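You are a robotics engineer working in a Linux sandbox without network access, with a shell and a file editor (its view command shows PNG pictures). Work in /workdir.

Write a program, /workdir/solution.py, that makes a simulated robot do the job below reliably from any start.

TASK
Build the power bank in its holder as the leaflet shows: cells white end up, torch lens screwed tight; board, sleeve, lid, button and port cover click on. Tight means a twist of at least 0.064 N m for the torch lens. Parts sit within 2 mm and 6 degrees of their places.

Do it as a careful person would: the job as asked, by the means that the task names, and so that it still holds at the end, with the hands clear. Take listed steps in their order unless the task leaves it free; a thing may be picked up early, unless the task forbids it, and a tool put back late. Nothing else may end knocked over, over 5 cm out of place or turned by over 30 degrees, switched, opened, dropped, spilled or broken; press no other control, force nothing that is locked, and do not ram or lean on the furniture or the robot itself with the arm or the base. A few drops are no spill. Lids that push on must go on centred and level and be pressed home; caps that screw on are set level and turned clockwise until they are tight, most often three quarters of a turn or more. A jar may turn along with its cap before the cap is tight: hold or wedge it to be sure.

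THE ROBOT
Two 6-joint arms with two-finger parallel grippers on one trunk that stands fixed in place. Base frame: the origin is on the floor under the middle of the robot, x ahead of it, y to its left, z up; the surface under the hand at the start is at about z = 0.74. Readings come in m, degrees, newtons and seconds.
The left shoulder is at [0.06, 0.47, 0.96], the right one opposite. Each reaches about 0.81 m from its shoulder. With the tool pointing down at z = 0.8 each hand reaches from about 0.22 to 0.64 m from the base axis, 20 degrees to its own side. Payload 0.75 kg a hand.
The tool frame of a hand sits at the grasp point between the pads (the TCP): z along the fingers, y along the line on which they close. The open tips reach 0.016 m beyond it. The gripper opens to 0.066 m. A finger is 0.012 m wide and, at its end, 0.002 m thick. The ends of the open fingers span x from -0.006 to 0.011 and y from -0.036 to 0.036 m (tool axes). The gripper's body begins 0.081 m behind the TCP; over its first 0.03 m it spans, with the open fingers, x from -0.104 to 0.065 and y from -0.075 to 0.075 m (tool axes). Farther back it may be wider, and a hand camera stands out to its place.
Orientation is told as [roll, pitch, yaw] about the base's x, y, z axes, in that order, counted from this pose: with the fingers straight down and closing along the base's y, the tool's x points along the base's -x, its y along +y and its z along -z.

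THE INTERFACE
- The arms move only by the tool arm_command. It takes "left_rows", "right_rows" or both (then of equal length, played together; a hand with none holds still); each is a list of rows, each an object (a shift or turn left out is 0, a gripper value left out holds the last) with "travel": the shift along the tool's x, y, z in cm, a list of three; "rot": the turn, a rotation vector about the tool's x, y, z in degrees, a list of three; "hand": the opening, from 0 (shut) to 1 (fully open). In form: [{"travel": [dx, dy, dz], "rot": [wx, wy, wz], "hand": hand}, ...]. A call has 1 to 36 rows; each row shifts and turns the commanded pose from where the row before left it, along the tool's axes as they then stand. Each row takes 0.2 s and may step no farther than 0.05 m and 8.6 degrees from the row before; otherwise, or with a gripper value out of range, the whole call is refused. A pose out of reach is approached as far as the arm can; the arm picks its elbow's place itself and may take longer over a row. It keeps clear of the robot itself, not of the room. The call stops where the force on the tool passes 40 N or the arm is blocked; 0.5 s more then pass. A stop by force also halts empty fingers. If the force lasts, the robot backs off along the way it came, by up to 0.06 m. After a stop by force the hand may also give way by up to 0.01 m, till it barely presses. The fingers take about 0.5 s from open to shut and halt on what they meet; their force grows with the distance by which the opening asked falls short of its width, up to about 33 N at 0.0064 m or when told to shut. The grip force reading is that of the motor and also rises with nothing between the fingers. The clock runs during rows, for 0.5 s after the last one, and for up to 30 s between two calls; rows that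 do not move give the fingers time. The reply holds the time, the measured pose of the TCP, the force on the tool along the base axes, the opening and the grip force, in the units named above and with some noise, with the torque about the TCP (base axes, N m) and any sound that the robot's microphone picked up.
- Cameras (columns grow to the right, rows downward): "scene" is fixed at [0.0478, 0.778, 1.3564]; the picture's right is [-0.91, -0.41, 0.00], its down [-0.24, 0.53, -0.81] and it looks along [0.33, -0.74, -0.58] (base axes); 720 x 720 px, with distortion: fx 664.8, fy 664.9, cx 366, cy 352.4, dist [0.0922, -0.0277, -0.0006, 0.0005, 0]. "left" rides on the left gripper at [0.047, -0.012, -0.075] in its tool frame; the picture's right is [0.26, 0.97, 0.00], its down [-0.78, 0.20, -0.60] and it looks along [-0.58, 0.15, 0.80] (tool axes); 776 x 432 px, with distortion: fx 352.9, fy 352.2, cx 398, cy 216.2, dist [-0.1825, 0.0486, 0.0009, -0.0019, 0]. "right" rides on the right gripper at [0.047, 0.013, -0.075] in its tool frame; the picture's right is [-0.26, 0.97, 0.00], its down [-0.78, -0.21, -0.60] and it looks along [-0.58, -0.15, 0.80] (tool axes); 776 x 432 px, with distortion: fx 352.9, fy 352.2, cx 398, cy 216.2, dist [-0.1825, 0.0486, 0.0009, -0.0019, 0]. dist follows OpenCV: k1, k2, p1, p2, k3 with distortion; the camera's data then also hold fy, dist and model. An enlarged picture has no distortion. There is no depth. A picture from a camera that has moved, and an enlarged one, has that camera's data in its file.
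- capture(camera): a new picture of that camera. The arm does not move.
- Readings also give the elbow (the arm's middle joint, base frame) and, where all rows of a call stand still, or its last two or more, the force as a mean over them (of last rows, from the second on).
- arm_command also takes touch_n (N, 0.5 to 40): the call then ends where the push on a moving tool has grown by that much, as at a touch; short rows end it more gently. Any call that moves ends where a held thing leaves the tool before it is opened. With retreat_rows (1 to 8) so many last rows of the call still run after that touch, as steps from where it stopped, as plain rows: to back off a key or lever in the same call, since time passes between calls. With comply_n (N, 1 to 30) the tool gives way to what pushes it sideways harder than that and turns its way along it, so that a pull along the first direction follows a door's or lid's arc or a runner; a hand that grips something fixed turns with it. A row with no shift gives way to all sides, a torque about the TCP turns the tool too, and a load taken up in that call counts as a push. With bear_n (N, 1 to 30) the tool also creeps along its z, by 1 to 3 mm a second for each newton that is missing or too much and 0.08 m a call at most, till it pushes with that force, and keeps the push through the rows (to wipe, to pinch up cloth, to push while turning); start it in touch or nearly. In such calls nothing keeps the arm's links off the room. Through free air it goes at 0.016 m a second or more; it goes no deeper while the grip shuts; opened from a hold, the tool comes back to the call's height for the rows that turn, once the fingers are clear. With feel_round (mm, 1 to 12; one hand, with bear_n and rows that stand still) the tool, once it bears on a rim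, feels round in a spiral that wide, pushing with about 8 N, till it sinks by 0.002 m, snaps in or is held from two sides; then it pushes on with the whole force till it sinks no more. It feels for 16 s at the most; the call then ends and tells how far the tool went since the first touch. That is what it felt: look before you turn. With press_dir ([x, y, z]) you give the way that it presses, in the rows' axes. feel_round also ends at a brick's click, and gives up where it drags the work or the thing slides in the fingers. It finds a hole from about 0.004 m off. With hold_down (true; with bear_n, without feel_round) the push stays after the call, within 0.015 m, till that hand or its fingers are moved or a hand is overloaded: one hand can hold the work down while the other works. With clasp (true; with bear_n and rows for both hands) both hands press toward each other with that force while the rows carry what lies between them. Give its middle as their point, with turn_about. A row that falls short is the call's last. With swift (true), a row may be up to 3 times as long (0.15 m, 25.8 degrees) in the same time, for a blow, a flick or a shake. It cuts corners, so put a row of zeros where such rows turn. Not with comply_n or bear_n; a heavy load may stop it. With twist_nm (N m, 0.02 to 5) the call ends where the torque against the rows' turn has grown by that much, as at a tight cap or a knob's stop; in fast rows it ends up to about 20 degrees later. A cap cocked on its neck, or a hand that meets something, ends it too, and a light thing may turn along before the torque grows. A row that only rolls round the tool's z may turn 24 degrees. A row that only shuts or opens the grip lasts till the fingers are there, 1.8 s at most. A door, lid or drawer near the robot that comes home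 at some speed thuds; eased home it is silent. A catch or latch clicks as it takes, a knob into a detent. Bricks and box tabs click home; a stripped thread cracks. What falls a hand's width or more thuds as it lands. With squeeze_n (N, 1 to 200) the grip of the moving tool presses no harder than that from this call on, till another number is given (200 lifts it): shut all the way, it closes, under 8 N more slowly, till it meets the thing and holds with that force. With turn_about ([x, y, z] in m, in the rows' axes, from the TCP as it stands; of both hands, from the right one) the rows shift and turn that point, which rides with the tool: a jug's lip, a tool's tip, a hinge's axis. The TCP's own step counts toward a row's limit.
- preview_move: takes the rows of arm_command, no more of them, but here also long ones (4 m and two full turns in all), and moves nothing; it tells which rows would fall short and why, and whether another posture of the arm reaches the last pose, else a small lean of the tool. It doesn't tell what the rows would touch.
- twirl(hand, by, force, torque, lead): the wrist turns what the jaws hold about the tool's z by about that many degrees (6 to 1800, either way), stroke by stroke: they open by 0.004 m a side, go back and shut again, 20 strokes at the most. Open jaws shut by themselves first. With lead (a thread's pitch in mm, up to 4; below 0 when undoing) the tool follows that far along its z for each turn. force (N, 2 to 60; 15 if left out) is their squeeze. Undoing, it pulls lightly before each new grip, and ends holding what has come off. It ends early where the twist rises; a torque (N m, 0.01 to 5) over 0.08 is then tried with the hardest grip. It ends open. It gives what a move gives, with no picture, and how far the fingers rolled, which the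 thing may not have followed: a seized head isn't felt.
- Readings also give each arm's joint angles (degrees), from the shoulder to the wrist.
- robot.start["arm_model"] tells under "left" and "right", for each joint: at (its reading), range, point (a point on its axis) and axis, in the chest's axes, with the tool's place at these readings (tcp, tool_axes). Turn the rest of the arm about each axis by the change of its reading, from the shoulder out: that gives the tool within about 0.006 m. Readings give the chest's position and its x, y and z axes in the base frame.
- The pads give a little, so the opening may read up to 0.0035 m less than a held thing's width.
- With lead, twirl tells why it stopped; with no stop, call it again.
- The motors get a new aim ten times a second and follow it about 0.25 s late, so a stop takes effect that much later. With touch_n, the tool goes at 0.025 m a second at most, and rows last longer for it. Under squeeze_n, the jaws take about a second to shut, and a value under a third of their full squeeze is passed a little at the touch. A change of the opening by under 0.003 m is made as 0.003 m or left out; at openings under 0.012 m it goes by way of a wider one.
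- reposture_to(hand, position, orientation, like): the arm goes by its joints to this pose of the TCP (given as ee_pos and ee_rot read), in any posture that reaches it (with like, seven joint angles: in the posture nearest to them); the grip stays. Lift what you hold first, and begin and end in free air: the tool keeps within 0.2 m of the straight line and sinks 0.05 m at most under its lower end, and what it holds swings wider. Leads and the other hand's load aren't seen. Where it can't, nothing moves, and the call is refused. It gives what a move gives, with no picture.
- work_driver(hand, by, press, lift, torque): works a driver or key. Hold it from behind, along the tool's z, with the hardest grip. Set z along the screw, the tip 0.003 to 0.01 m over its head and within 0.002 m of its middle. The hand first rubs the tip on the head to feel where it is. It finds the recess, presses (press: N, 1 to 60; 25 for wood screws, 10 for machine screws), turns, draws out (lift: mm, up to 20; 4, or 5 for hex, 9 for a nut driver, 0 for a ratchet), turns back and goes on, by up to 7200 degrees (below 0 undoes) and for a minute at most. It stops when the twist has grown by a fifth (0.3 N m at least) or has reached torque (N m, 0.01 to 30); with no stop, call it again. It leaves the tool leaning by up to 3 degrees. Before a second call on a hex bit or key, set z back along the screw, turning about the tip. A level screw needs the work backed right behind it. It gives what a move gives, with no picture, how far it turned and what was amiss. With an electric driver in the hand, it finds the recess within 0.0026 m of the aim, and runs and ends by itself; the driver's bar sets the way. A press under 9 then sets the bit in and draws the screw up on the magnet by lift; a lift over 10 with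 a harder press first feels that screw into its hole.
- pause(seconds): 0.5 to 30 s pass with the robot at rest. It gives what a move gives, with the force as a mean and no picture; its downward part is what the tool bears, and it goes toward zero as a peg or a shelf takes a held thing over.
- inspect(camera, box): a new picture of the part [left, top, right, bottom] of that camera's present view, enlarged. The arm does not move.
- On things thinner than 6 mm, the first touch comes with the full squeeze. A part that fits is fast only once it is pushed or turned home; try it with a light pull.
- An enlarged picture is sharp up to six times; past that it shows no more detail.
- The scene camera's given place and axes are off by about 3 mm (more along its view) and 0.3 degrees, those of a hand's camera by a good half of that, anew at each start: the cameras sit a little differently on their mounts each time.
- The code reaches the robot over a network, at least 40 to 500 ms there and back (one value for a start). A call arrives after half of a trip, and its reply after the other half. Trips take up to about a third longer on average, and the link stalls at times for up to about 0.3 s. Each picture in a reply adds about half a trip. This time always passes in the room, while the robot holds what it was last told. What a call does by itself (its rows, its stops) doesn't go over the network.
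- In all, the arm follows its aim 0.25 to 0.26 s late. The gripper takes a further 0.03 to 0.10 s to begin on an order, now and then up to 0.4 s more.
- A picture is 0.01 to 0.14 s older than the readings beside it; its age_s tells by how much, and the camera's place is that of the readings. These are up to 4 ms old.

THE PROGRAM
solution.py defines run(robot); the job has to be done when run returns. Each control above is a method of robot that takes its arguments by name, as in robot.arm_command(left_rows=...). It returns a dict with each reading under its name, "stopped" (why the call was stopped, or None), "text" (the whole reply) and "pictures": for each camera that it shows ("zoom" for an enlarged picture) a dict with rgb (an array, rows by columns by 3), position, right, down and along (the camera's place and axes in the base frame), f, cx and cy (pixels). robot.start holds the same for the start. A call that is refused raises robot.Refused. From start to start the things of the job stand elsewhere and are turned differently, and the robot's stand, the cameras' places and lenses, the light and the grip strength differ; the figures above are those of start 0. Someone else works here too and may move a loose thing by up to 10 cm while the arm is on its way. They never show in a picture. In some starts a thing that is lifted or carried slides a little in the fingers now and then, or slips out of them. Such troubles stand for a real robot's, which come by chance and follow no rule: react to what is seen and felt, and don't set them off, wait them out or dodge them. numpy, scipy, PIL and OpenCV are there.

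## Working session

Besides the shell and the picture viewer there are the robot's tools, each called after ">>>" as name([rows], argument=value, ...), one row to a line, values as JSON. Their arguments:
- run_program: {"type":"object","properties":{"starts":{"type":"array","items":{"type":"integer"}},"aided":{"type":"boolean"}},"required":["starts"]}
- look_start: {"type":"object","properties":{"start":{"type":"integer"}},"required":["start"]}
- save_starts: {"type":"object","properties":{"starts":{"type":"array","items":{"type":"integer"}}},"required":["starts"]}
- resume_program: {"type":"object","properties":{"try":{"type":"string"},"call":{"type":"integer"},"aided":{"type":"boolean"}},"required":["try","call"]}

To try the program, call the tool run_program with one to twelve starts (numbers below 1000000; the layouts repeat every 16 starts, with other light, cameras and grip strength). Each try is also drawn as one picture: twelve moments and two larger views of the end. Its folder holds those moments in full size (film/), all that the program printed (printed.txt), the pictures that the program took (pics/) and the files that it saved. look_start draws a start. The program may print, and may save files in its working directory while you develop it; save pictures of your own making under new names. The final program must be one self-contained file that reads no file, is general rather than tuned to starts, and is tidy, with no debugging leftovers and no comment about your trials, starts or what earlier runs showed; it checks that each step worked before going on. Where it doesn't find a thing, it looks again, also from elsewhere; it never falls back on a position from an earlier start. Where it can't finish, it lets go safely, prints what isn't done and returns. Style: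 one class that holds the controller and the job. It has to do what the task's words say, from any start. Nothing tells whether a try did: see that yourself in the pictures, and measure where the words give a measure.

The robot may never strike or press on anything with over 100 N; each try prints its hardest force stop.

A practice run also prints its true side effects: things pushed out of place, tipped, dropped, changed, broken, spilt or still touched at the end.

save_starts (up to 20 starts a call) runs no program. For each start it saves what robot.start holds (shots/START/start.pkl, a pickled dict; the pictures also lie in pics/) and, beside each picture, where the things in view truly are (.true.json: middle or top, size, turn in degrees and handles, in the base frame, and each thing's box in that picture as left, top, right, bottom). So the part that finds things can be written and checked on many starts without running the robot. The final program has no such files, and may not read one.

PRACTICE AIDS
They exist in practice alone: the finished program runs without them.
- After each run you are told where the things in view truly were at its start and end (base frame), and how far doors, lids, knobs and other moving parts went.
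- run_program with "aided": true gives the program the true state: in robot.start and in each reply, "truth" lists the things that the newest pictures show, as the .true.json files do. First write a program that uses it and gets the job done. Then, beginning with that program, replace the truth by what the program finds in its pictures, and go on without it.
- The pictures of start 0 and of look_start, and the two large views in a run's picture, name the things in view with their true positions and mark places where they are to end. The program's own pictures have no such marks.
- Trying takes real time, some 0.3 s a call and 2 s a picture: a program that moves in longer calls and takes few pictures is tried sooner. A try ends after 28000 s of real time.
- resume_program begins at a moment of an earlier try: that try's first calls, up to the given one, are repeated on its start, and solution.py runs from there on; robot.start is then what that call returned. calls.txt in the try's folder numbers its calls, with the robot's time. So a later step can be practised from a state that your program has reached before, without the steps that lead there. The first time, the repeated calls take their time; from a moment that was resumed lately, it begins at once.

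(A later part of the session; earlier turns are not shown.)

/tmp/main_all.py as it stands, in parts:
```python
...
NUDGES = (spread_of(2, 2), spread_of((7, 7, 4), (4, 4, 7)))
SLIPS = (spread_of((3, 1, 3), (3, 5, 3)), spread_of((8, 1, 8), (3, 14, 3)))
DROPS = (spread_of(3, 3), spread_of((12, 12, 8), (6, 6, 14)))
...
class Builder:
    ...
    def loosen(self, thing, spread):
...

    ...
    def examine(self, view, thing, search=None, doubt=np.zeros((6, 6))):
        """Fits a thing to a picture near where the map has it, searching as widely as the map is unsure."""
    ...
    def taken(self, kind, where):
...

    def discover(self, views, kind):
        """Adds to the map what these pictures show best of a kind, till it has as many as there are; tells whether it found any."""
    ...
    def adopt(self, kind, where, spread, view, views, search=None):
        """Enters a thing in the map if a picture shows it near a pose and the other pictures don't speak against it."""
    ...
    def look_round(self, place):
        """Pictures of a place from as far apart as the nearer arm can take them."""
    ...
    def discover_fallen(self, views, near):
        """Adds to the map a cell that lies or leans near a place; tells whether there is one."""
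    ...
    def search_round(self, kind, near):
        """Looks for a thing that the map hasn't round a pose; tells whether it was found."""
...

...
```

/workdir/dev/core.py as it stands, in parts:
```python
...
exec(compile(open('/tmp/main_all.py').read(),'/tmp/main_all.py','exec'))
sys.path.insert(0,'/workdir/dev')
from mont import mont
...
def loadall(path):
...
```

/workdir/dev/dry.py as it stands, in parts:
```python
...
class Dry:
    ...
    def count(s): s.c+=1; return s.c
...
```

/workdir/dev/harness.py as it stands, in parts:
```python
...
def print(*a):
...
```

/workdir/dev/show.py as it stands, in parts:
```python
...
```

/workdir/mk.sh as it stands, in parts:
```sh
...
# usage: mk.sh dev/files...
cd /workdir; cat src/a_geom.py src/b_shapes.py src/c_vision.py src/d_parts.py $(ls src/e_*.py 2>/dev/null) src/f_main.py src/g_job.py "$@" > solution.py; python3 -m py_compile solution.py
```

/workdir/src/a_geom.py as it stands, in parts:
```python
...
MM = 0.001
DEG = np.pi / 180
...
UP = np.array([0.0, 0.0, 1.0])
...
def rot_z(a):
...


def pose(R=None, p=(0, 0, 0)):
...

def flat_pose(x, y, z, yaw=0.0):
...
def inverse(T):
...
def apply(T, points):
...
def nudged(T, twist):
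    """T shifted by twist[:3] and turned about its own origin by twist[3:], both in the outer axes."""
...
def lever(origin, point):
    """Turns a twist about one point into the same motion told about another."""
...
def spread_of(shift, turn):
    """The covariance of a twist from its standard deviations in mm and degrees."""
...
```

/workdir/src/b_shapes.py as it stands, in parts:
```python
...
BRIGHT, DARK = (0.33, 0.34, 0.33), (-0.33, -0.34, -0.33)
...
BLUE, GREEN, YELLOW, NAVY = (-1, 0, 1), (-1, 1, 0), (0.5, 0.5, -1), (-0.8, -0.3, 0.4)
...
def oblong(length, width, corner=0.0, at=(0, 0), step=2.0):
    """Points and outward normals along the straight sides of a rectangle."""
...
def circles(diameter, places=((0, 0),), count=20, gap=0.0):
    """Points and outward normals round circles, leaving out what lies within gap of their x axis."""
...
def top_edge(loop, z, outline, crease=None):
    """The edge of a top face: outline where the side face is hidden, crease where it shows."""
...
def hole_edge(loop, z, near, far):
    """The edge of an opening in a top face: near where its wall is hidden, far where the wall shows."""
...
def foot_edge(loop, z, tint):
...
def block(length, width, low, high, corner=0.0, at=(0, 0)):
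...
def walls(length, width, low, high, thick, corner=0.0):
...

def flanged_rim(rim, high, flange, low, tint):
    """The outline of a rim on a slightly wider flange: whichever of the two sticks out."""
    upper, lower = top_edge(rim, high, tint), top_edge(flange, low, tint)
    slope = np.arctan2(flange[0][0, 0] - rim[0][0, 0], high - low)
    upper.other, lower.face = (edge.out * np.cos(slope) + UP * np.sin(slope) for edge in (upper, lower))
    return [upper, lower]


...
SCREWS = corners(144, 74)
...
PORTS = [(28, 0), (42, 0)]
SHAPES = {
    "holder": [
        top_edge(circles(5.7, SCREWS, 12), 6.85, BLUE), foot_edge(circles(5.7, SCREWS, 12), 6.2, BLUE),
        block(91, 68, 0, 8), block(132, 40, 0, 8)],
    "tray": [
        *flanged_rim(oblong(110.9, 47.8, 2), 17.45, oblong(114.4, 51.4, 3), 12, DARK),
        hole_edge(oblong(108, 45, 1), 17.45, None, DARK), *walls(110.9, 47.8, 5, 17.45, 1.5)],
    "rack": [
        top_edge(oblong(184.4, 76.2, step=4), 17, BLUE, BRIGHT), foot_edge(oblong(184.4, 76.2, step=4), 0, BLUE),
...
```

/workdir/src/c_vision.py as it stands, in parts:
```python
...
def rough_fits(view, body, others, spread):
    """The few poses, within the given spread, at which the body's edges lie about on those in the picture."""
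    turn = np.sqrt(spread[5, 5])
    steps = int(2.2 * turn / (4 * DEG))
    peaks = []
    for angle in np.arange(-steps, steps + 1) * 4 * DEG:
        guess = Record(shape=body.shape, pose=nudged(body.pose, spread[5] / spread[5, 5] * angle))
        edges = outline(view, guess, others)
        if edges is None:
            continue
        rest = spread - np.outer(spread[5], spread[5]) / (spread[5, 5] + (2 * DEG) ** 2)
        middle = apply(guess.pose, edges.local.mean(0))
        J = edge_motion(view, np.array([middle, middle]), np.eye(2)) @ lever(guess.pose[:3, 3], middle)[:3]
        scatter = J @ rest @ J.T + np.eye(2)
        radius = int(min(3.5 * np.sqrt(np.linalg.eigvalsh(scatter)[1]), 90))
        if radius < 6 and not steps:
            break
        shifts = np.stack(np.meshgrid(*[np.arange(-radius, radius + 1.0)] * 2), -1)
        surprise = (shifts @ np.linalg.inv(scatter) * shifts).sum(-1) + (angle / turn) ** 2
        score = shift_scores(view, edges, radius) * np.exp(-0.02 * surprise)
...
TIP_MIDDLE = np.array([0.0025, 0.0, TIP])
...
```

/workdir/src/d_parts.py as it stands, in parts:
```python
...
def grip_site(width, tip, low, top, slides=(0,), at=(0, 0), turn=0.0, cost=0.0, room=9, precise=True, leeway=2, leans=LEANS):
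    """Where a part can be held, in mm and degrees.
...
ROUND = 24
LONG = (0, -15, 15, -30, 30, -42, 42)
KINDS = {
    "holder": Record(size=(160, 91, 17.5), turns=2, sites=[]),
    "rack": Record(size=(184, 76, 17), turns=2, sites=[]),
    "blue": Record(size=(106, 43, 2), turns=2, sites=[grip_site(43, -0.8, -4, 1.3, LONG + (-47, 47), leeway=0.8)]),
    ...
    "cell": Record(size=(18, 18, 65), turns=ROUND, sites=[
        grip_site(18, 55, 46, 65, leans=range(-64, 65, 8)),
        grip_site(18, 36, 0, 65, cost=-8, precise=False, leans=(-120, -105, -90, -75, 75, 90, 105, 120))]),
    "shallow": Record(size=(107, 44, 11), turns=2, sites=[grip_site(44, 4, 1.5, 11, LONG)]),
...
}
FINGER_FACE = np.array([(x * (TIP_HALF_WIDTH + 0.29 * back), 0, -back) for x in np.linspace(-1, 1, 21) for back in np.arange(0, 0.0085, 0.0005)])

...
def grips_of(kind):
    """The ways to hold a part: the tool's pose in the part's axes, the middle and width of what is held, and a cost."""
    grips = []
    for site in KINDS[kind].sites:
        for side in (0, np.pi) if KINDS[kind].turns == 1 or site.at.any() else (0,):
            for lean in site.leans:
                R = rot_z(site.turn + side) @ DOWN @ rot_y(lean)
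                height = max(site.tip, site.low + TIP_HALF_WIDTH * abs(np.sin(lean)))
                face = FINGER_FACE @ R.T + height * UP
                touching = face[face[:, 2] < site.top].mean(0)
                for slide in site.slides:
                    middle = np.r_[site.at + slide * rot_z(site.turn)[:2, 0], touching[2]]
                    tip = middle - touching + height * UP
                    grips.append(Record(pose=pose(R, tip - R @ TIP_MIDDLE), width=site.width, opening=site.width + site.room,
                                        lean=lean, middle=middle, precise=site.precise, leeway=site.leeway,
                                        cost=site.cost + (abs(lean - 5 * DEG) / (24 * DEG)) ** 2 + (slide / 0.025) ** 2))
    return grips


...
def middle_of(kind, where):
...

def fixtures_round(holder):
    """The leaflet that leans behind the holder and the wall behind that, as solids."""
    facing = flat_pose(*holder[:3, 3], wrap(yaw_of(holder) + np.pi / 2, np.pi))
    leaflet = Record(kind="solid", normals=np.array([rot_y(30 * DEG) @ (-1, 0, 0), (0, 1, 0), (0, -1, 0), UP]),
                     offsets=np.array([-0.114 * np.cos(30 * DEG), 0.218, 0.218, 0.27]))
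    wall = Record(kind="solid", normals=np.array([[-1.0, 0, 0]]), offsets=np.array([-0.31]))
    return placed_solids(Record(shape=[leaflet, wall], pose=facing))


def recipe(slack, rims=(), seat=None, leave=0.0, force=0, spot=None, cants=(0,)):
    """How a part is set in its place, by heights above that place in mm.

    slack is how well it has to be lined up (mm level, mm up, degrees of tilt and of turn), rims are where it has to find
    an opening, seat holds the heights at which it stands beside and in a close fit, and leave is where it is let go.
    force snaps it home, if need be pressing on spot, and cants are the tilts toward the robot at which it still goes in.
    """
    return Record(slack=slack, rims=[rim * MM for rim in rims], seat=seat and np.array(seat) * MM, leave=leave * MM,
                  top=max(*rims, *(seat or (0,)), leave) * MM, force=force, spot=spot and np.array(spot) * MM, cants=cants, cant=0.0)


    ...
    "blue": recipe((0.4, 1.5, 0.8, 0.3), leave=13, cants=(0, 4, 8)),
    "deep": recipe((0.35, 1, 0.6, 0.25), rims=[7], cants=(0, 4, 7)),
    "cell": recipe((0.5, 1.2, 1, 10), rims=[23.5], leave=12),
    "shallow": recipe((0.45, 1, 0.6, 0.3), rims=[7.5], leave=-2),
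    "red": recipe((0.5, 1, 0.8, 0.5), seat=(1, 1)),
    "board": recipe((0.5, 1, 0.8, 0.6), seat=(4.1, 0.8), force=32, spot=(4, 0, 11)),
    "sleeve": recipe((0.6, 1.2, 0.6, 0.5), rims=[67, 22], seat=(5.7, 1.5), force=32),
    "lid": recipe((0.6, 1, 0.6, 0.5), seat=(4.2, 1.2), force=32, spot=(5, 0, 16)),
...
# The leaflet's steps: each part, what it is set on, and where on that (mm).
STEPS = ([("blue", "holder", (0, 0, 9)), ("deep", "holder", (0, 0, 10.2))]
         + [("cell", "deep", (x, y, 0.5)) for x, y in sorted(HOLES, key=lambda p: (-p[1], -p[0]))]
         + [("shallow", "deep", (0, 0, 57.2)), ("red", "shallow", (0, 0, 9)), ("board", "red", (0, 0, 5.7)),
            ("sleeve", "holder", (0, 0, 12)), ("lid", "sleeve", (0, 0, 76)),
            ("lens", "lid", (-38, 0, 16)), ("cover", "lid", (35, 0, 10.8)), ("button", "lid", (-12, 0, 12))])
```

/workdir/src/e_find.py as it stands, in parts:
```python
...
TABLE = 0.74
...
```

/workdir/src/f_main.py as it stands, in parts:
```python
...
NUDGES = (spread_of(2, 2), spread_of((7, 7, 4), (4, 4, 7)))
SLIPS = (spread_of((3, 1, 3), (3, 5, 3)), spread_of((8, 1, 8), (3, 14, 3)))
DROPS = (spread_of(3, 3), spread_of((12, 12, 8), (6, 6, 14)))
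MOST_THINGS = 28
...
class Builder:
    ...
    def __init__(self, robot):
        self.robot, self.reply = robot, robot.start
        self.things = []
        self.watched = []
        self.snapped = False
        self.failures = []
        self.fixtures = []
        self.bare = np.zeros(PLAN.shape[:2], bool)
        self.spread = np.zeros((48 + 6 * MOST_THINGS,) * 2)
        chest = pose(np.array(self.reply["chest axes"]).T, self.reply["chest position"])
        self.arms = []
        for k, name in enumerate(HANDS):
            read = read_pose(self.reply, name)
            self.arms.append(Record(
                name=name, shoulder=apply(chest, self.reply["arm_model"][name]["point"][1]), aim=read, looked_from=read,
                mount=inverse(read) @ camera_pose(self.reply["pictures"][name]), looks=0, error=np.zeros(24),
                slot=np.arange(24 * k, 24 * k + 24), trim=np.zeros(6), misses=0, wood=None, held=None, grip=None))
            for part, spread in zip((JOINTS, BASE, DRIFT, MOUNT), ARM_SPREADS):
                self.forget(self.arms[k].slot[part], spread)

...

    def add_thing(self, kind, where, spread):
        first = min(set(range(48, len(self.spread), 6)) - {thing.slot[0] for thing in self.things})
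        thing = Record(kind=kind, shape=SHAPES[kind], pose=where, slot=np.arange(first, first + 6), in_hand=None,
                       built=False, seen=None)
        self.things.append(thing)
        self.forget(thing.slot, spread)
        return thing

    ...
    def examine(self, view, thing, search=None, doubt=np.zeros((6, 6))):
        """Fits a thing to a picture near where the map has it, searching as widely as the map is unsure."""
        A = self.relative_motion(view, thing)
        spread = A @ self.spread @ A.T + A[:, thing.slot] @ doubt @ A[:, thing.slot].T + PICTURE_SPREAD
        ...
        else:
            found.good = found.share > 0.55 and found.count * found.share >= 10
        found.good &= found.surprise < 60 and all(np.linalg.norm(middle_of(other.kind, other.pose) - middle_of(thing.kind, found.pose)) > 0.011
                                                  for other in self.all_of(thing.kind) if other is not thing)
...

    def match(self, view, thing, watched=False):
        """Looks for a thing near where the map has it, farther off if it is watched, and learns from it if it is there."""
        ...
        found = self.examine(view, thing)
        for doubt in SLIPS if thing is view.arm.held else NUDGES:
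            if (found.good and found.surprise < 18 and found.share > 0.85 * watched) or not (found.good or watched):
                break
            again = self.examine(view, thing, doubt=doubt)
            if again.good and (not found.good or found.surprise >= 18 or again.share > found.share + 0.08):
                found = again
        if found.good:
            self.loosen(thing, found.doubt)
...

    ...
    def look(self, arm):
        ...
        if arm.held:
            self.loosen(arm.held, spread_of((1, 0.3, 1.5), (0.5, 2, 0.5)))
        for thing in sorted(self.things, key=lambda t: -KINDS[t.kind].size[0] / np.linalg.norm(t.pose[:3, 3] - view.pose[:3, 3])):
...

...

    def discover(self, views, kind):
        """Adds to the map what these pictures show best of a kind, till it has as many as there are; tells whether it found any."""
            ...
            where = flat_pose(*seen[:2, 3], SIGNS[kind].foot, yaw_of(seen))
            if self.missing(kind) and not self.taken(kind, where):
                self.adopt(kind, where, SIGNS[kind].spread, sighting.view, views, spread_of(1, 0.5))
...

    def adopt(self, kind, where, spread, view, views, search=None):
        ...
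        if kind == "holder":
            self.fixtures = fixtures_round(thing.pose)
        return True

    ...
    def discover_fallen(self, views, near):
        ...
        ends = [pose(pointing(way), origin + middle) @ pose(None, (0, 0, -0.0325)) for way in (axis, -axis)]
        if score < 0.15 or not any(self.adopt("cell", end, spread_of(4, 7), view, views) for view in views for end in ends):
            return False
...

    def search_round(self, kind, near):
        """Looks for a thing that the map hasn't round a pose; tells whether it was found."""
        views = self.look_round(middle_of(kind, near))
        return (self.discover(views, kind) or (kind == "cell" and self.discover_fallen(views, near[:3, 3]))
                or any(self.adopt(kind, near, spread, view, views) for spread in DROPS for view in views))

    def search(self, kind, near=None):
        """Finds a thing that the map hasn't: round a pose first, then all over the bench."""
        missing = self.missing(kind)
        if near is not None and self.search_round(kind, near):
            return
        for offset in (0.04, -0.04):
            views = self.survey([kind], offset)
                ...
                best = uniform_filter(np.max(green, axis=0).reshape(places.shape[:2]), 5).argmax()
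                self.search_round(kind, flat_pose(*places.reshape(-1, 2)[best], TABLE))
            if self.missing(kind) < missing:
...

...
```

```bash
cd /workdir; python3 - <<'E'
def edit(f,*pairs):
    p='/workdir/src/%s.py'%f; s=open(p).read()
    for a,b in pairs:
        assert s.count(a)==1,(f,a,s.count(a)); s=s.replace(a,b)
    open(p,'w').write(s)
edit('b_shapes',("at)\n\n\n\ndef flanged","at)\n\n\ndef flanged"))
edit('d_parts',
('''LONG = (0, -15, 15, -30, 30, -42, 42)
''','''LONG = (0, -15, 15, -30, 30, -42, 42)
END_ON = range(16, 41, 8)
'''),
('''    "rack": Record(size''','''    "tray": Record(size=(114, 51, 17.5), turns=2, sites=[]),
    "rack": Record(size'''),
('''        grip_site(18, 55, 46, 65, leans=range(-64, 65, 8)),
''','''        grip_site(18, 55, 46, 65, leans=[lean for lean in range(-64, 65, 8) if lean not in END_ON]),
        grip_site(18, 55, 46, 65, cost=8, leans=END_ON), grip_site(18, 55, 46, 65, cost=1, precise=False, leans=END_ON),
'''),
('''FINGER_FACE = ''','''WOBBLE = {"blue": 3, "cell": 1.5}
FINGER_FACE = '''),
('''    """The ways to hold a part: the tool's pose in the part's axes, the middle and width of what is held, and a cost."""''',
 '''    """The ways to hold a part: the tool's pose in the part's axes, the point between the pads that bears it, its width and a cost."""'''),
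('''                    middle = np.r_[site.at + slide * rot_z(site.turn)[:2, 0], touching[2]]
                    tip = middle - touching + height * UP
                    grips.append(Record(pose=pose(R, tip - R @ TIP_MIDDLE), width=site.width, opening=site.width + site.room,
                                        lean=lean, middle=middle, precise=site.precise, leeway=site.leeway,
''','''                    middle = np.r_[site.at + slide * rot_z(site.turn)[:2, 0], touching[2]]
                    tool = pose(R, middle - touching + height * UP - R @ TIP_MIDDLE)
                    grips.append(Record(pose=tool, pad=apply(inverse(tool), middle), width=site.width, opening=site.width + site.room,
                                        lean=lean, precise=site.precise, leeway=site.leeway,
'''),
('''def fixtures_round(holder):''','''TRUNK = (np.array([(1.0, 0, 0), UP]), np.array([0.176, 0.86]))


def fixtures_round(holder):'''),
('''def recipe(slack, rims=(), seat=None, leave=0.0, force=0, spot=None, cants=(0,)):''','''def recipe(slack, rim=None, seat=None, leave=0.0, force=0, spot=None, cants=(0,), over=None):'''),
('''rims are where it has to find
    an opening, seat holds the heights at which it stands beside and in a close fit, and leave is where it is let go.
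    force snaps it home, if need be pressing on spot, and cants are the tilts toward the robot at which it still goes in.
    """
    return Record(slack=slack, rims=[rim * MM for rim in rims], seat=seat and np.array(seat) * MM, leave=leave * MM,
                  top=max(*rims, *(seat or (0,)), leave) * MM, force=force, spot=spot and np.array(spot) * MM, cants=cants, cant=0.0)
''','''rim is where it has to find
    an opening, seat holds the heights at which it stands beside and in a close fit, and leave is where it is let go.
    force snaps it home, if need be pressing on spot, cants are the tilts toward the robot at which it still goes in,
    and over holds a part that it has to pass first, with the height of that.
    """
    entry = max(rim or 0, *(seat or (0,)), leave) * MM
    return Record(slack=slack, rim=rim and rim * MM, seat=seat and np.array(seat) * MM, leave=leave * MM, entry=entry,
                  top=over[1] * MM if over else entry, over=over and over[0], force=force, spot=spot and np.array(spot) * MM,
                  cants=cants, cant=0.0)
'''),
("rims=[7]","rim=7"),("rims=[23.5]","rim=23.5"),("rims=[7.5]","rim=7.5"),
("rims=[67, 22], seat=(5.7, 1.5), force=32","rim=22, seat=(5.7, 1.5), force=32, over=(\"shallow\", 65.5)"),
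('("blue", "holder", (0, 0, 9)), ("deep", "holder", (0, 0, 10.2))','("blue", "tray", (0, 0, 9)), ("deep", "tray", (0, 0, 10.2))'),
('("sleeve", "holder", (0, 0, 12))','("sleeve", "deep", (0, 0, 1.8))'),
)
edit('c_vision',
('''    turn = np.sqrt(spread[5, 5])
    steps = int(2.2 * turn / (4 * DEG))
''','''    variances, axes = np.linalg.eigh(spread[3:, 3:])
    turn, along = np.sqrt(variances[2]), spread[:, 3:] @ axes[:, 2]
    steps = int(2.2 * turn / (4 * DEG))
    rest = spread - np.outer(along, along) / (turn ** 2 + (2 * DEG) ** 2)
'''),
("nudged(body.pose, spread[5] / spread[5, 5] * angle))","nudged(body.pose, along / turn ** 2 * angle))"),
('''        rest = spread - np.outer(spread[5], spread[5]) / (spread[5, 5] + (2 * DEG) ** 2)
''',''),
)
E
grep -n "rims\|\.middle\|\.top\b\|\"holder\"" src/*.py dev/harness.py | cut -c1-170
```

```text
src/b_shapes.py:113:    "holder": [
src/d_parts.py:23:    "holder": Record(size=(160, 91, 17.5), turns=2, sites=[]),
src/d_parts.py:59:                touching = face[face[:, 2] < site.top].mean(0)
src/e_find.py:104:    "holder": sign(("black", 14, 111, 48), rise=0.1, tilt=0.1),
src/f_main.py:293:        if kind == "holder":
src/g_job.py:26:            where, rise = shifted(self.canted(task), max(task.leave, 0) * UP), task.top + 0.008 - max(task.leave, 0)
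src/g_job.py:57:        front = self.all_of("holder")[0].pose[0, 3] - 0.21
src/g_job.py:116:        loose = [thing for thing in self.things if thing.kind not in ("holder", "rack") and not thing.built and thing is not part]
src/g_job.py:131:        part.in_hand[1, 3] -= apply(part.in_hand, grip.middle)[1]
src/g_job.py:202:        entry = task.base.pose @ shifted(task.offset, task.top * UP)
src/g_job.py:203:        return flat_pose(*(entry[:3, 3] - task.top * UP), yaw_of(entry))
src/g_job.py:309:        self.approach(arm, lambda: self.above(carry, task.top + 0.015))
src/g_job.py:311:        for rim, depth in zip(task.rims, [rim + 0.005 for rim in task.rims[1:]] + [task.leave if task.seat is None else task.seat[0] + 0.005]):
src/g_job.py:317:        elif not task.rims:
src/g_job.py:534:            if self.missing("holder"):
src/g_job.py:535:                self.search("holder")
src/g_job.py:536:            holder = self.all_of("holder")[0]
dev/harness.py:59:            if D[2,3]<s.carry.task.top+0.002 and np.hypot(*D[:2,3])<0.01: say('    f',s.robot.n,fp(D),'F',fmt(s.reply[arm.name+'_ft_force']))
dev/harness.py:67:        say(s.t(),'PLAN',c.part.kind,fp(c.part.pose),c.arm.name,'direct%s'%('/%.0f'%(c.task.cant/DEG) if c.task.cant else '') if c.task.base else 'relay
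```

```bash
cd /workdir; cat > dev/ed.py <<'E'
def edit(f,*pairs):
    p='/workdir/src/%s.py'%f if '/' not in f else '/workdir/'+f; s=open(p).read()
    for a,b in pairs:
        assert s.count(a)==1,(f,a,s.count(a)); s=s.replace(a,b)
    open(p,'w').write(s)
E
python3 - <<'E'
import sys; sys.path.insert(0,'/workdir/dev')
from ed import edit
edit('b_shapes',
('''SHAPES = {
    "holder": [
        top_edge(circles(5.7, SCREWS, 12), 6.85, BLUE), foot_edge(circles(5.7, SCREWS, 12), 6.2, BLUE),
        block(91, 68, 0, 8), block(132, 40, 0, 8)],
    "tray": [
        *flanged_rim(oblong(110.9, 47.8, 2), 17.45, oblong(114.4, 51.4, 3), 12, DARK),
        hole_edge(oblong(108, 45, 1), 17.45, None, DARK), *walls(110.9, 47.8, 5, 17.45, 1.5)],
''','''BARE_HOLDER = [top_edge(circles(5.7, SCREWS, 12), 6.85, BLUE), foot_edge(circles(5.7, SCREWS, 12), 6.2, BLUE),
               block(91, 68, 0, 8), block(132, 40, 0, 8)]
TRAY = [*flanged_rim(oblong(110.9, 47.8, 2), 17.45, oblong(114.4, 51.4, 3), 12, DARK),
        hole_edge(oblong(108, 45, 1), 17.45, None, DARK), *walls(110.9, 47.8, 5, 17.45, 1.5)]
SHAPES = {
    "holder": BARE_HOLDER + TRAY,
    "tray": TRAY,
'''))
edit('f_main',
('''SLIPS = (spread_of((3, 1, 3), (3, 5, 3)), spread_of((8, 1, 8), (3, 14, 3)))
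''','''SLIPS = ((3, 0.5, 5, 2), (8, 0.5, 14, 2))
'''),
("        self.fixtures = []\n","        self.fixtures = [TRUNK]\n"),
('''    def add_thing(self''','''    def tie(self, thing, base, spread):
        """Makes the map as sure of a thing as of the base that it stands on, but for the given spread."""
        L = lever(base.pose[:3, 3], thing.pose[:3, 3])
        self.spread[thing.slot, :] = L @ self.spread[base.slot, :]
        self.spread[:, thing.slot] = self.spread[:, base.slot] @ L.T
        self.loosen(thing, spread)

    def play(self, arm, slide, across, pivot, wobbles):
        """The spread of a held part that slides along the pads and across them (mm), pivots (degrees) and wobbles between them."""
        wobble = wobbles * WOBBLE.get(arm.held.kind, 0.5)
        L = lever(arm.grip.pad, arm.held.in_hand[:3, 3])
        return L @ spread_of((slide, across, slide), (wobble, pivot, wobble)) @ L.T

    def add_thing(self'''),
("built=False, seen=None)","built=False, seen=None, task=None)"),
('''            found.good = found.share > 0.55 and found.count * found.share >= 10
''','''            least = 0.35 if thing.built and found.surprise < 18 and not doubt.any() else 0.55
            found.good = found.share > least and found.count * found.share >= 10
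'''),
('''        for doubt in SLIPS if thing is view.arm.held else NUDGES:
            if (found.good and found.surprise < 18 and found.share > 0.85 * watched) or not (found.good or watched):
                break
            again = self.examine(view, thing, doubt=doubt)
            if again.good and (not found.good or found.surprise >= 18 or again.share > found.share + 0.08):
                found = again
''','''        for doubt in self.doubts(view.arm, thing):
            if (found.good and found.surprise < 18 and found.share > 0.85 * watched) or not (found.good or watched):
                break
            again = self.examine(view, thing, doubt=doubt)
            if thing.built:
                again.good &= again.share > 0.8 and again.count > 40
            elif thing is not view.arm.held:
                again.good &= again.share > min(0.75, found.share + 0.25)
            if again.good and (not found.good or found.surprise >= 18 or again.share > found.share + 0.08):
                found = again
'''),
('''    def match(self, view''','''    def doubts(self, arm, thing):
        """The spreads by which a thing may have moved since it was last seen."""
        if thing is arm.held:
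            return [self.play(arm, *slip) for slip in SLIPS]
        return () if thing.kind == "holder" else NUDGES[:1] if thing.built else NUDGES

    def match(self, view'''),
("self.loosen(arm.held, spread_of((1, 0.3, 1.5), (0.5, 2, 0.5)))","self.loosen(arm.held, self.play(arm, 1.3, 0.1, 2, 0.33))"),
('''    def discover(self, views, kind):''','''    def discover(self, views, kind, near=None):'''),
('''            if self.missing(kind) and not self.taken(kind, where):''',
 '''            if self.missing(kind) and not self.taken(kind, where) and (near is None or np.linalg.norm((where - near)[:2, 3]) < 0.16):'''),
("self.fixtures = fixtures_round(thing.pose)","self.fixtures += fixtures_round(thing.pose)"),
("spread_of(4, 7), view, views)","spread_of(4, (6, 6, 8)), view, views)"),
('''    def search_round(self, kind, near):
        """Looks for a thing that the map hasn't round a pose; tells whether it was found."""
        views = self.look_round(middle_of(kind, near))
        return (self.discover(views, kind) or (kind == "cell" and self.discover_fallen(views, near[:3, 3]))
                or any(self.adopt(kind, near, spread, view, views) for spread in DROPS for view in views))

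    def search(self, kind, near=None):
        """Finds a thing that the map hasn't: round a pose first, then all over the bench."""
        missing = self.missing(kind)
        if near is not None and self.search_round(kind, near):
            return
''','''    def search_round(self, kind, guesses):
        """Looks for a thing that the map hasn't at some poses and round the first of them; tells whether it was found."""
        near = guesses[0]
        views = self.look_round(middle_of(kind, near))

        def at_guesses(spread):
            return any(self.adopt(kind, guess, spread, view, views) for guess in guesses for view in views)

        return (at_guesses(DROPS[0]) or self.discover(views, kind, near)
                or (kind == "cell" and self.discover_fallen(views, near[:3, 3])) or at_guesses(DROPS[1]))

    def search(self, kind, guesses=()):
        """Finds a thing that the map hasn't: where it is guessed to be first, then all over the bench."""
        missing = self.missing(kind)
        if guesses and self.search_round(kind, guesses):
            return
'''),
("self.search_round(kind, flat_pose(*places.reshape(-1, 2)[best], TABLE))","self.search_round(kind, [flat_pose(*places.reshape(-1, 2)[best], TABLE)])"),
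)
E
```

```text
(no output)
```

```bash
cd /workdir; python3 - <<'E'
import glob,re
for d in sorted(glob.glob('/workdir/runs/028_*')):
    L=open(d+'/log.txt').read().split('\n'); out=[]
    for i,l in enumerate(L):
        if ' REL cell' in l:
            m=re.findall(r'cell\??:(\d+)/([\d.]+)/(\d+)',L[i-1]); out.append(','.join('%s/%s'%(a,b[1:] if b[0]=='0' else '1') for a,b,c in m))
    print(d[-2:],' '.join(out))
E
```

```text
48 69/.97 69/.91 69/.96 69/.96 69/.93 69/.97 69/.81 69/.91 69/.94 68/.88
49 68/1 68/.91 49/.94 69/.93 64/.94,77/.49 33/.88 70/.87
50 68/.94 70/.91 70/.99 69/.90 69/.97 69/.99 69/.99 69/.88 69/.88 86/.97 67/.97
51 69/1 67/.84 69/.90 69/.93 70/.94 59/.98 69/.80 69/.78 69/.94 67/.90
52 56/.89 71/.99 69/1 54/.76,66/.77 36/.94 73/.97 66/.64 67/.67 68/.50 67/.94
53 68/.82 47/.91 34/.44,66/.94 70/.97 69/.90 69/.99,44/.36,30/.47,32/.53 40/.55,69/.72 38/.53,69/.90 69/.88 69/.88,49/.51
54 69/.96 69/.91 69/.94 70/.96 70/.94 62/.98 69/.84 68/.90 70/.89 71/.92
55 
56 68/.90 92/.98 51/.98,67/.19 50/.98,67/.28 45/.47,45/.91 45/1,62/.32 36/1 37/.11,61/.05,68/.75 68/.99,64/.31,67/.03 70/1,64/.36,63/.02 71/.35,63/.21,69/1 59/.32,45/.38,31/.26,27/.15,43/.51,39/.62,40/.25
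57 69/.99 69/.88 66/.95 69/.96 70/.94 69/.97 69/.93 69/.83 69/.94 92/.93 51/1
58 68/.40 72/.94,69/.39 37/1 66/.88,40/.10 55/.45,36/.89 68/.88 84/.99 37/1 35/1
61 69/1 70/.99 70/1 70/1 70/.97 69/.97 69/.90 69/.90,31/.52 69/.88 69/.94
```

```bash
cd /workdir; cat dev/lg.sh; grep -n "PLAN\|REL\|PRINT\|ROUND\|FOUND\|   !" runs/028_start58/log.txt | cut -c1-170 | sed -n 6,60p
```

```text
#!/bin/bash
# lg.sh RUN FROM_PATTERN [lines]
sed -n "/$2/,\$p" runs/$1/log.txt | grep -v "look [lr]  *$" | cut -c1-${4:-190} | head -${3:-70}
29:114 229s FOUND [578.0 101.1 748.2 -0.1 -0.5 -90.1] cpu 2
30:114 229s PLAN deep [473.9 113.0 739.6 -0.0 0.1 77.8] left direct cost 4.9 lean 16 at [30.0 0.0 17.8] cpu 0.8
33:119 243s PLAN deep [473.8 113.0 739.6 -0.0 0.1 77.8] left direct cost 4.7 lean 16 at [30.0 0.0 17.8] cpu 0.8
49:141 279s REL deep [-1.9 -1.8 -0.7 0.4 -0.2 -0.2] 
50:141 279s PLAN cell [634.2 204.7 738.8 -0.1 -0.4 6.8] left direct cost 2.5 lean 32 at [0.0 0.0 58.3] cpu 0.2
141:256 458s REL cell [-0.3 0.0 0.0 0.1 0.8 0.0] 
142:256 458s PLAN cell [463.8 197.7 739.3 -0.1 -0.1 -2.7] left direct cost 2.2 lean 32 at [0.0 0.0 58.3] cpu 0.4
157:279 501s REL cell [0.1 -0.3 0.9 -0.3 -0.1 -0.1] 
158:279 501s PLAN cell [482.9 240.9 739.2 -0.0 -0.0 4.6] left direct cost 2.0 lean 32 at [0.0 0.0 58.3] cpu 0.3
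208:PRINT Trying again: the cell doesn't go in.
215:354 645s REL cell [0.7 0.0 0.8 -0.0 0.7 -0.0] 
216:355 647s ROUND cell [399.8 300.0 740.8 -0.0 0.7 -0.0]
222:365 677s FOUND [400.5 300.6 739.2 0.1 0.1 -16.4] cpu 2
223:365 677s PLAN cell [615.5 305.7 742.7 -0.1 -0.0 -1.5] left direct cost 2.1 lean -24 at [0.0 0.0 58.6] cpu 0.2
240:389 721s REL cell [-0.3 -1.0 -0.6 -0.6 0.1 -0.3] 
241:389 721s PLAN cell [579.2 316.9 743.1 -0.0 -0.1 -2.1] left direct cost 1.7 lean 24 at [0.0 0.0 58.6] cpu 0.2
257:413 764s REL cell [0.0 0.1 0.0 -0.2 0.1 0.0] 
258:413 764s PLAN cell [626.3 340.7 742.9 0.6 -0.6 -11.6] left direct cost 1.7 lean -16 at [0.0 0.0 58.8] cpu 0.2
316:488 889s REL cell [-0.7 -0.4 -0.2 -0.5 0.4 -0.0] 
317:488 889s PLAN cell [589.7 351.5 743.1 0.1 -0.3 10.0] left direct cost 2.1 lean -24 at [0.0 0.0 58.6] cpu 0.3
372:PRINT Trying again: the cell doesn't go in.
379:574 1045s REL cell [-0.4 1.8 -1.0 -0.3 -0.4 0.0] 
380:575 1047s ROUND cell [397.7 81.8 739.0 -0.3 -0.4 0.0]
386:586 1084s FOUND [396.7 82.5 739.6 -0.1 0.0 9.7] cpu 3
387:586 1084s PLAN cell [396.7 82.5 739.6 -0.1 0.0 9.7] left direct cost 1.9 lean 24 at [0.0 0.0 58.6] cpu 0.4
433:PRINT Trying again: the cell doesn't go in.
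440:669 1245s REL cell [-0.8 1.4 0.6 -1.6 -0.9 0.0] 
441:670 1247s ROUND cell [397.7 161.4 740.6 -1.6 -0.9 0.0]
447:681 1283s FOUND [396.7 163.0 739.3 -0.2 0.1 1.5] cpu 3
448:681 1283s PLAN cell [396.7 163.0 739.3 -0.2 0.1 1.5] left direct cost 2.1 lean 32 at [0.0 0.0 58.3] cpu 0.4
483:PRINT Trying again: the cell doesn't go in.
488:759 1430s REL cell [0.0 1.0 0.4 -1.1 0.1 -0.0] 
489:760 1432s ROUND cell [399.0 161.0 740.4 -1.1 0.1 -0.0]
495:771 1468s FOUND [399.0 162.3 739.4 -0.1 0.0 -3.0] cpu 3
496:771 1468s PLAN cell [399.0 162.3 739.4 -0.1 0.0 -3.0] left direct cost 2.7 lean 40 at [0.0 0.0 57.9] cpu 0.4
500:PRINT Trying again: the fingers don't get round the cell.
501:788 1505s ROUND cell [399.1 162.3 739.6 -0.1 0.0 -3.2]
507:799 1541s FOUND [399.3 162.2 739.4 -0.1 0.1 15.4] cpu 3
508:799 1541s PLAN cell [399.3 162.2 739.4 -0.1 0.1 15.4] left direct cost 2.9 lean -32 at [0.0 0.0 58.3] cpu 0.4
512:PRINT Trying again: the fingers don't get round the cell.
513:817 1584s ROUND cell [399.3 162.4 739.4 -0.1 0.0 15.2]
519:828 1619s FOUND [399.2 162.4 739.4 -0.0 0.0 -5.7] cpu 3
520:828 1619s PLAN cell [399.2 162.4 739.4 -0.0 0.0 -5.7] left direct cost 3.5 lean 24 at [0.0 0.0 58.6] cpu 0.4
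524:PRINT Trying again: the fingers don't get round the cell.
525:PRINT Giving up: the cell couldn't be fitted. Not fitted: cell, cell, cell, cell, cell, shallow, red, board, sleeve, lid, lens, cover, button.
```

```bash
cd /workdir; sed -n '258,345p' runs/028_start58/log.txt | cut -c1-150; sed -n '496,500p' runs/028_start58/log.txt | cut -c1-200
```

```text
413 764s PLAN cell [626.3 340.7 742.9 0.6 -0.6 -11.6] left direct cost 1.7 lean -16 at [0.0 0.0 58.8] cpu 0.2
415 772s look l rack:65/0.92/17 cell:77/0.91/17 cell:77/0.83/4 
417 774s look l cell:77/0.84/3 
419 779s steer 2 [-2.9 -0.4 -6.9 0.3 0.2 0.3] [1.3 -1.7 1.2 0.1 -0.4 -0.1]
420 780s attach cell width 16.8 33.3
422 782s look l rack?:99/0.24/5 cell:61/0.90/1 cell?:27/0.11/0 hand[-0.5 -0.6 -0.5 1.1 -0.6 -0.2]
424 787s look l deep:183/0.89/7 cell:61/0.89/1 hand[-0.4 -0.7 -0.6 1.3 -0.4 -0.2]
426 789s look l deep:202/0.95/1 cell:61/0.89/1 hand[-1.0 -0.9 0.0 1.3 -0.9 -0.2]
428 792s look l deep:193/0.90/2 cell:62/0.92/1 cell?:39/0.44/0 hand[-0.5 -0.6 -0.5 1.3 -0.7 -0.2]
    f 429 [-2.9 -0.4 23.1 -0.8 0.2 44.7] F [-6.1 3.2 1.4]
    f 430 [-0.3 -0.0 24.2 -0.6 0.1 44.7] F [-1.5 1.1 -0.4]
    f 432 [-0.5 -0.9 21.7 -0.7 0.1 44.7] F [-3.4 1.9 -0.3]
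    f 433 [0.7 1.5 21.6 -0.0 -0.2 44.7] F [5.5 -4.1 0.4]
    f 434 [0.6 0.1 19.9 -0.3 -0.2 44.8] F [3.9 -2.6 -1.2]
436 805s look l deep:191/0.91/0 cell:61/0.84/1 hand[-1.4 -0.8 0.4 0.9 -1.1 -0.3]
    f 437 [1.9 -0.1 25.5 -0.3 -0.2 44.1] F [-0.4 0.6 0.7]
    f 438 [-0.1 0.6 24.5 -0.3 -0.1 44.1] F [-0.9 0.9 0.6]
440 811s look l deep:184/0.90/1 cell:61/0.75/0 hand[-1.0 -0.6 -0.1 0.8 -0.8 -0.4]
    f 441 [-1.1 -2.3 22.9 -0.8 0.1 44.0] F [-5.3 3.4 1.3]
    f 442 [0.1 0.2 22.2 -0.6 -0.0 44.4] F [-3.1 1.5 0.0]
    f 443 [0.2 -0.0 22.5 -0.7 0.1 44.3] F [-2.6 1.5 -0.1]
    f 444 [-1.1 0.4 22.8 -0.8 0.1 44.3] F [-5.0 2.2 0.5]
    f 445 [-0.7 0.4 22.4 -1.0 0.2 44.2] F [-5.3 2.0 0.1]
448 825s look l deep:189/0.90/1 cell:61/0.84/1 hand[-0.7 -0.6 -0.3 0.9 -0.8 -0.3]
    f 449 [0.5 1.0 24.8 -0.3 -0.2 44.2] F [0.6 -0.7 0.2]
    f 450 [0.0 -0.1 21.9 -0.8 0.1 44.4] F [0.4 0.6 0.1]
    f 451 [-1.5 -0.5 23.6 -0.5 -0.0 44.3] F [0.2 0.0 0.5]
    f 452 [-0.9 -0.8 22.6 -0.9 0.1 44.3] F [-4.6 2.8 1.5]
    f 453 [-2.1 -0.3 23.2 -0.7 0.1 44.1] F [-0.9 1.6 1.8]
    f 454 [1.6 -2.4 23.2 -0.7 -0.0 44.2] F [-3.9 1.2 2.3]
456 839s look l deep:190/0.90/3 cell:61/0.80/2 hand[-1.1 -0.7 0.1 0.7 -1.1 -0.4]
    f 457 [0.6 0.5 20.0 -1.0 0.2 44.6] F [-3.7 2.1 -0.3]
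    f 458 [2.7 4.3 21.1 0.0 -0.3 44.1] F [4.8 -3.4 0.3]
    f 459 [2.7 4.1 22.3 -0.1 -0.3 44.1] F [5.8 -2.6 0.3]
461 846s look l deep:192/0.91/1 cell:63/0.76/1 hand[-0.4 -0.4 -0.6 0.6 -1.5 -0.3]
    f 462 [1.1 1.4 24.9 -0.5 -0.2 44.9] F [0.2 0.2 1.4]
    f 463 [0.5 0.9 23.8 -0.4 -0.1 44.9] F [-1.1 1.0 0.6]
    f 464 [-0.9 0.2 22.1 -1.0 0.1 44.8] F [-5.0 2.7 0.2]
    f 465 [-1.1 -0.1 23.8 -0.7 -0.1 45.0] F [-1.7 2.1 -0.5]
    f 466 [-0.1 3.1 24.4 -0.4 -0.2 45.0] F [0.0 0.0 0.5]
468 858s look l deep:192/0.90/10 cell:63/0.89/0 hand[-0.2 -0.4 -0.8 0.6 -1.5 -0.3]
    f 469 [-1.1 -0.3 22.8 -0.7 -0.1 44.9] F [-1.5 0.6 1.1]
    f 470 [-0.9 0.0 22.5 -0.5 -0.1 45.0] F [-1.5 0.9 0.8]
    f 471 [0.9 2.1 24.2 -0.5 -0.1 44.8] F [1.1 -0.2 0.4]
    f 472 [-0.9 -1.1 22.3 -0.7 0.0 44.9] F [-2.5 0.7 1.8]
    f 473 [-0.4 -2.2 19.5 -0.9 0.1 44.9] F [-4.2 2.1 0.5]
    f 474 [1.2 0.8 18.2 -0.3 -0.3 45.0] F [4.2 -3.3 -0.6]
    f 475 [0.6 -0.8 18.3 -0.6 -0.3 45.0] F [0.9 -1.1 -0.7]
477 873s look l deep:194/0.91/0 cell:63/0.84/2 hand[-0.6 -0.5 -0.4 0.4 -1.5 -0.7]
    f 478 [-0.5 -0.4 22.3 -0.8 0.1 44.7] F [-0.8 0.2 0.8]
480 877s look l deep:197/0.89/3 cell:63/0.71/0 hand[-0.5 -0.3 -0.6 0.3 -1.5 -0.7]
    f 481 [-1.0 -2.0 23.1 -0.7 0.1 44.8] F [-3.6 2.0 2.4]
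    f 482 [0.7 -0.0 21.7 -0.9 0.0 44.7] F [-1.6 0.2 0.0]
    f 483 [0.2 1.8 19.7 -0.5 -0.2 44.7] F [5.7 -4.2 -1.4]
    f 484 [-0.0 1.1 16.1 -0.5 -0.2 44.9] F [5.9 -4.1 -1.4]
    f 485 [-0.4 1.1 13.4 -0.2 -0.1 44.7] F [6.2 -3.1 -1.7]
    f 486 [-0.7 0.0 10.9 -0.2 -0.0 44.4] F [5.5 -3.7 -0.9]
488 889s look l deep:201/0.88/12 cell:68/0.88/0 
488 889s REL cell [-0.7 -0.4 -0.2 -0.5 0.4 -0.0] 
488 889s PLAN cell [589.7 351.5 743.1 0.1 -0.3 10.0] left direct cost 2.1 lean -24 at [0.0 0.0 58.6] cpu 0.3
490 896s look l cell:70/0.97/2 
492 898s look l cell:71/0.89/1 
496 906s steer 4 [-2.4 -0.1 -3.1 0.3 0.3 0.2] [0.5 -0.8 0.1 0.1 -0.1 0.0]
497 908s attach cell width 16.8 33.1
499 910s look l rack?:140/0.38/47 cell:64/0.78/1 hand[0.3 -0.5 -1.1 0.5 -1.0 -0.2]
501 916s look l deep:13/1.00/2 cell:65/0.80/0 hand[0.3 -0.4 -1.1 0.5 -1.0 -0.2]
503 918s look l deep:79/0.82/1 cell:65/0.82/0 hand[0.1 -0.5 -1.0 0.6 -1.2 -0.2]
505 920s look l deep:90/0.82/4 cell:65/0.88/0 hand[0.0 -0.7 -0.9 0.8 -1.3 -0.2]
    f 506 [-5.5 0.4 23.1 -0.4 -0.1 60.3] F [1.4 -0.1 0.4]
    f 507 [-3.8 0.9 23.0 -0.8 0.0 60.4] F [-1.3 1.5 3.2]
    f 508 [-1.5 -0.4 23.0 -0.8 0.3 60.2] F [-4.4 3.9 1.2]
    f 509 [0.0 -0.5 21.9 -1.0 0.2 60.2] F [-1.1 0.9 0.8]
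    f 510 [-0.5 -1.4 22.1 -0.8 0.2 60.1] F [-1.3 2.1 1.3]
    f 511 [0.9 2.2 23.2 -0.6 0.1 60.2] F [-1.4 0.9 0.8]
513 934s look l deep:79/0.85/9 cell:65/0.85/1 hand[-0.0 -0.6 -0.9 0.5 -1.4 -0.2]
    f 514 [-0.3 -1.4 21.9 -0.8 0.0 60.2] F [-3.7 2.4 0.9]
    f 515 [1.1 -1.4 22.9 -0.8 -0.3 60.1] F [-0.3 -0.4 0.8]
    f 516 [-0.6 -0.3 22.4 -0.8 0.1 60.3] F [-2.3 2.8 0.6]
    f 517 [-0.3 -0.4 23.7 -0.8 -0.1 60.5] F [-1.0 1.5 0.5]
    f 518 [-0.8 -1.3 22.7 -0.9 0.2 60.3] F [-3.0 2.3 0.5]
    f 519 [-2.5 -1.0 23.4 -0.8 0.1 60.2] F [-5.0 4.5 2.8]
521 949s look l deep:97/0.85/3 cell:65/0.91/0 hand[0.1 -0.8 -1.0 0.7 -1.4 -0.2]
    f 522 [-0.8 -0.5 22.4 -0.8 0.2 60.5] F [-2.7 1.1 1.3]
    f 523 [0.4 -0.3 20.9 -1.1 0.2 60.4] F [-3.9 3.9 -0.3]
    f 524 [0.6 0.5 20.3 -0.5 -0.2 60.5] F [5.4 -3.9 -1.3]
    f 525 [0.1 0.7 20.7 -0.4 -0.1 60.5] F [2.6 -2.0 -1.4]
527 958s look l deep:104/0.84/11 cell:65/0.89/0 hand[0.1 -0.7 -1.0 0.5 -1.2 -0.2]
    f 529 [0.2 -0.6 21.4 -0.9 0.4 60.5] F [-3.7 3.6 -0.5]
771 1468s PLAN cell [399.0 162.3 739.4 -0.1 0.0 -3.0] left direct cost 2.7 lean 40 at [0.0 0.0 57.9] cpu 0.4
773 1476s look l deep?:0/0.00/0 cell:92/0.89/0 
775 1479s look l deep?:0/0.00/0 cell:95/0.83/0 
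787 1503s steer 12 [1.0 -2.1 -7.1 0.3 0.1 -0.0] [1.5 -2.3 -7.2 0.3 -0.0 -0.1]
PRINT Trying again: the fingers don't get round the cell.
```

```bash
cd /workdir; sed -n '387,392p;448,453p;483,488p;508,524p' runs/028_start58/log.txt | cut -c1-170; python3 - <<'E'
import sys; sys.path.insert(0,'/workdir/dev')
from core import *
T=loadall('runs/028_start58/tape.pkl')
for n,name,kw,r in T:
    if 773<=n<=779 and name!='capture': print(n,name,np.array(r['left_ee_pos'])*1000,r['left_ee_rot'],r['left_ft_force'],r['left_width'],r['left_joint angles'],r['stopped'])
E
python3 dev/show.py runs/028_start58 775 -s 1.3
```

```text
586 1084s PLAN cell [396.7 82.5 739.6 -0.1 0.0 9.7] left direct cost 1.9 lean 24 at [0.0 0.0 58.6] cpu 0.4
588 1093s look l deep:261/0.92/10 cell:95/0.84/3 
590 1095s look l deep:212/0.99/4 cell:96/0.88/1 
602 1120s steer 12 [0.2 -3.4 -2.2 -0.1 -0.1 -0.1] [-0.1 -3.3 -4.0 0.1 0.1 0.0]
603 1121s attach cell width 16.8 32.8
605 1123s look l deep:252/0.94/2 cell:42/0.88/1 hand[0.0 -0.3 -1.2 1.3 -0.5 -0.1]
681 1283s PLAN cell [396.7 163.0 739.3 -0.2 0.1 1.5] left direct cost 2.1 lean 32 at [0.0 0.0 58.3] cpu 0.4
683 1290s look l deep?:0/0.00/0 cell:36/1.00/0 
685 1292s look l deep?:0/0.00/0 cell:36/1.00/0 
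692 1307s steer 7 [0.5 -2.9 -0.7 -0.1 -0.2 -0.1] [-1.3 -0.8 -1.0 -0.1 -0.0 -0.1]
693 1308s attach cell width 16.8 32.9
695 1310s look l deep?:0/0.00/0 cell:30/1.00/0 hand[-0.4 1.0 -1.2 -0.6 -0.3 0.0]
PRINT Trying again: the cell doesn't go in.
750 1417s look l deep?:0/0.00/0 cell?:32/0.03/0 cell:28/1.00/0 hand[-0.3 1.2 -1.1 -0.9 -0.4 0.0]
752 1420s look l deep?:0/0.00/0 cell:27/1.00/0 hand[-0.3 1.2 -1.1 -0.9 -0.4 0.0]
754 1423s look l deep?:0/0.00/0 cell:28/1.00/0 hand[-0.3 1.1 -1.2 -0.8 -0.4 0.0]
759 1430s look l deep?:0/0.00/0 cell:35/1.00/1 
759 1430s REL cell [0.0 1.0 0.4 -1.1 0.1 -0.0] 
799 1541s PLAN cell [399.3 162.2 739.4 -0.1 0.1 15.4] left direct cost 2.9 lean -32 at [0.0 0.0 58.3] cpu 0.4
802 1555s look l deep:104/0.81/0 cell:53/1.00/0 
804 1557s look l deep:115/0.88/0 cell:79/1.00/1 
816 1582s steer 12 [-0.9 -1.6 -8.5 0.2 0.2 0.1] [0.2 -1.2 -7.1 0.0 0.1 0.1]
PRINT Trying again: the fingers don't get round the cell.
817 1584s ROUND cell [399.3 162.4 739.4 -0.1 0.0 15.2]
819 1589s look l deep:277/0.90/3 cell?:39/0.13/0 
821 1594s look l deep:275/0.89/1 holder?:76/0.37/10 cell?:39/0.13/0 
823 1599s look l deep:264/0.90/1 holder?:38/0.42/0 cell?:42/0.10/0 
825 1608s look l deep:278/0.90/0 holder?:36/0.31/0 cell?:35/0.14/0 
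828 1619s look l deep:249/0.94/0 holder?:39/0.49/0 cell?:51/0.53/1 cell?:51/0.55/0 
828 1619s FOUND [399.2 162.4 739.4 -0.0 0.0 -5.7] cpu 3
828 1619s PLAN cell [399.2 162.4 739.4 -0.0 0.0 -5.7] left direct cost 3.5 lean 24 at [0.0 0.0 58.6] cpu 0.4
830 1626s look l deep?:0/0.00/0 cell:58/1.00/3 
832 1629s look l deep?:0/0.00/0 cell:31/1.00/0 
844 1653s steer 12 [0.9 -2.3 -6.6 -0.2 -0.4 -0.1] [0.3 -1.3 -6.7 -0.0 -0.0 -0.1]
PRINT Trying again: the fingers don't get round the cell.
774 arm_command [402.  163.  821.8] [-0.9, 40.6, -95.7] [-3.5, 3.6, 0.8] 0.0267 [52.7, 52.6, 0.0, 61.3, -25.9, 98.0, -38.9] None
776 arm_command [401.5 163.1 814.9] [-1.0, 40.7, -95.7] [-1.2, 0.3, 0.6] 0.0267 [52.8, 53.3, 0.0, 61.4, -25.8, 97.4, -38.5] None
777 arm_command [401.7 157.8 813.2] [-0.6, 40.7, -95.5] [-0.8, -0.2, 0.1] 0.0267 [53.1, 54.3, 0.0, 59.7, -25.8, 98.0, -38.3] None
778 arm_command [400.3 158.9 812. ] [-0.9, 41.2, -95.5] [-1.0, 2.0, 0.4] 0.0267 [53.2, 54.6, 0.0, 59.7, -25.9, 98.3, -38.2] None
779 arm_command [400.3 159.2 810.9] [-1.1, 41.7, -95.7] [-2.9, 3.4, -0.2] 0.0267 [53.3, 55.0, 0.0, 59.3, -26.1, 98.8, -38.3] None
```

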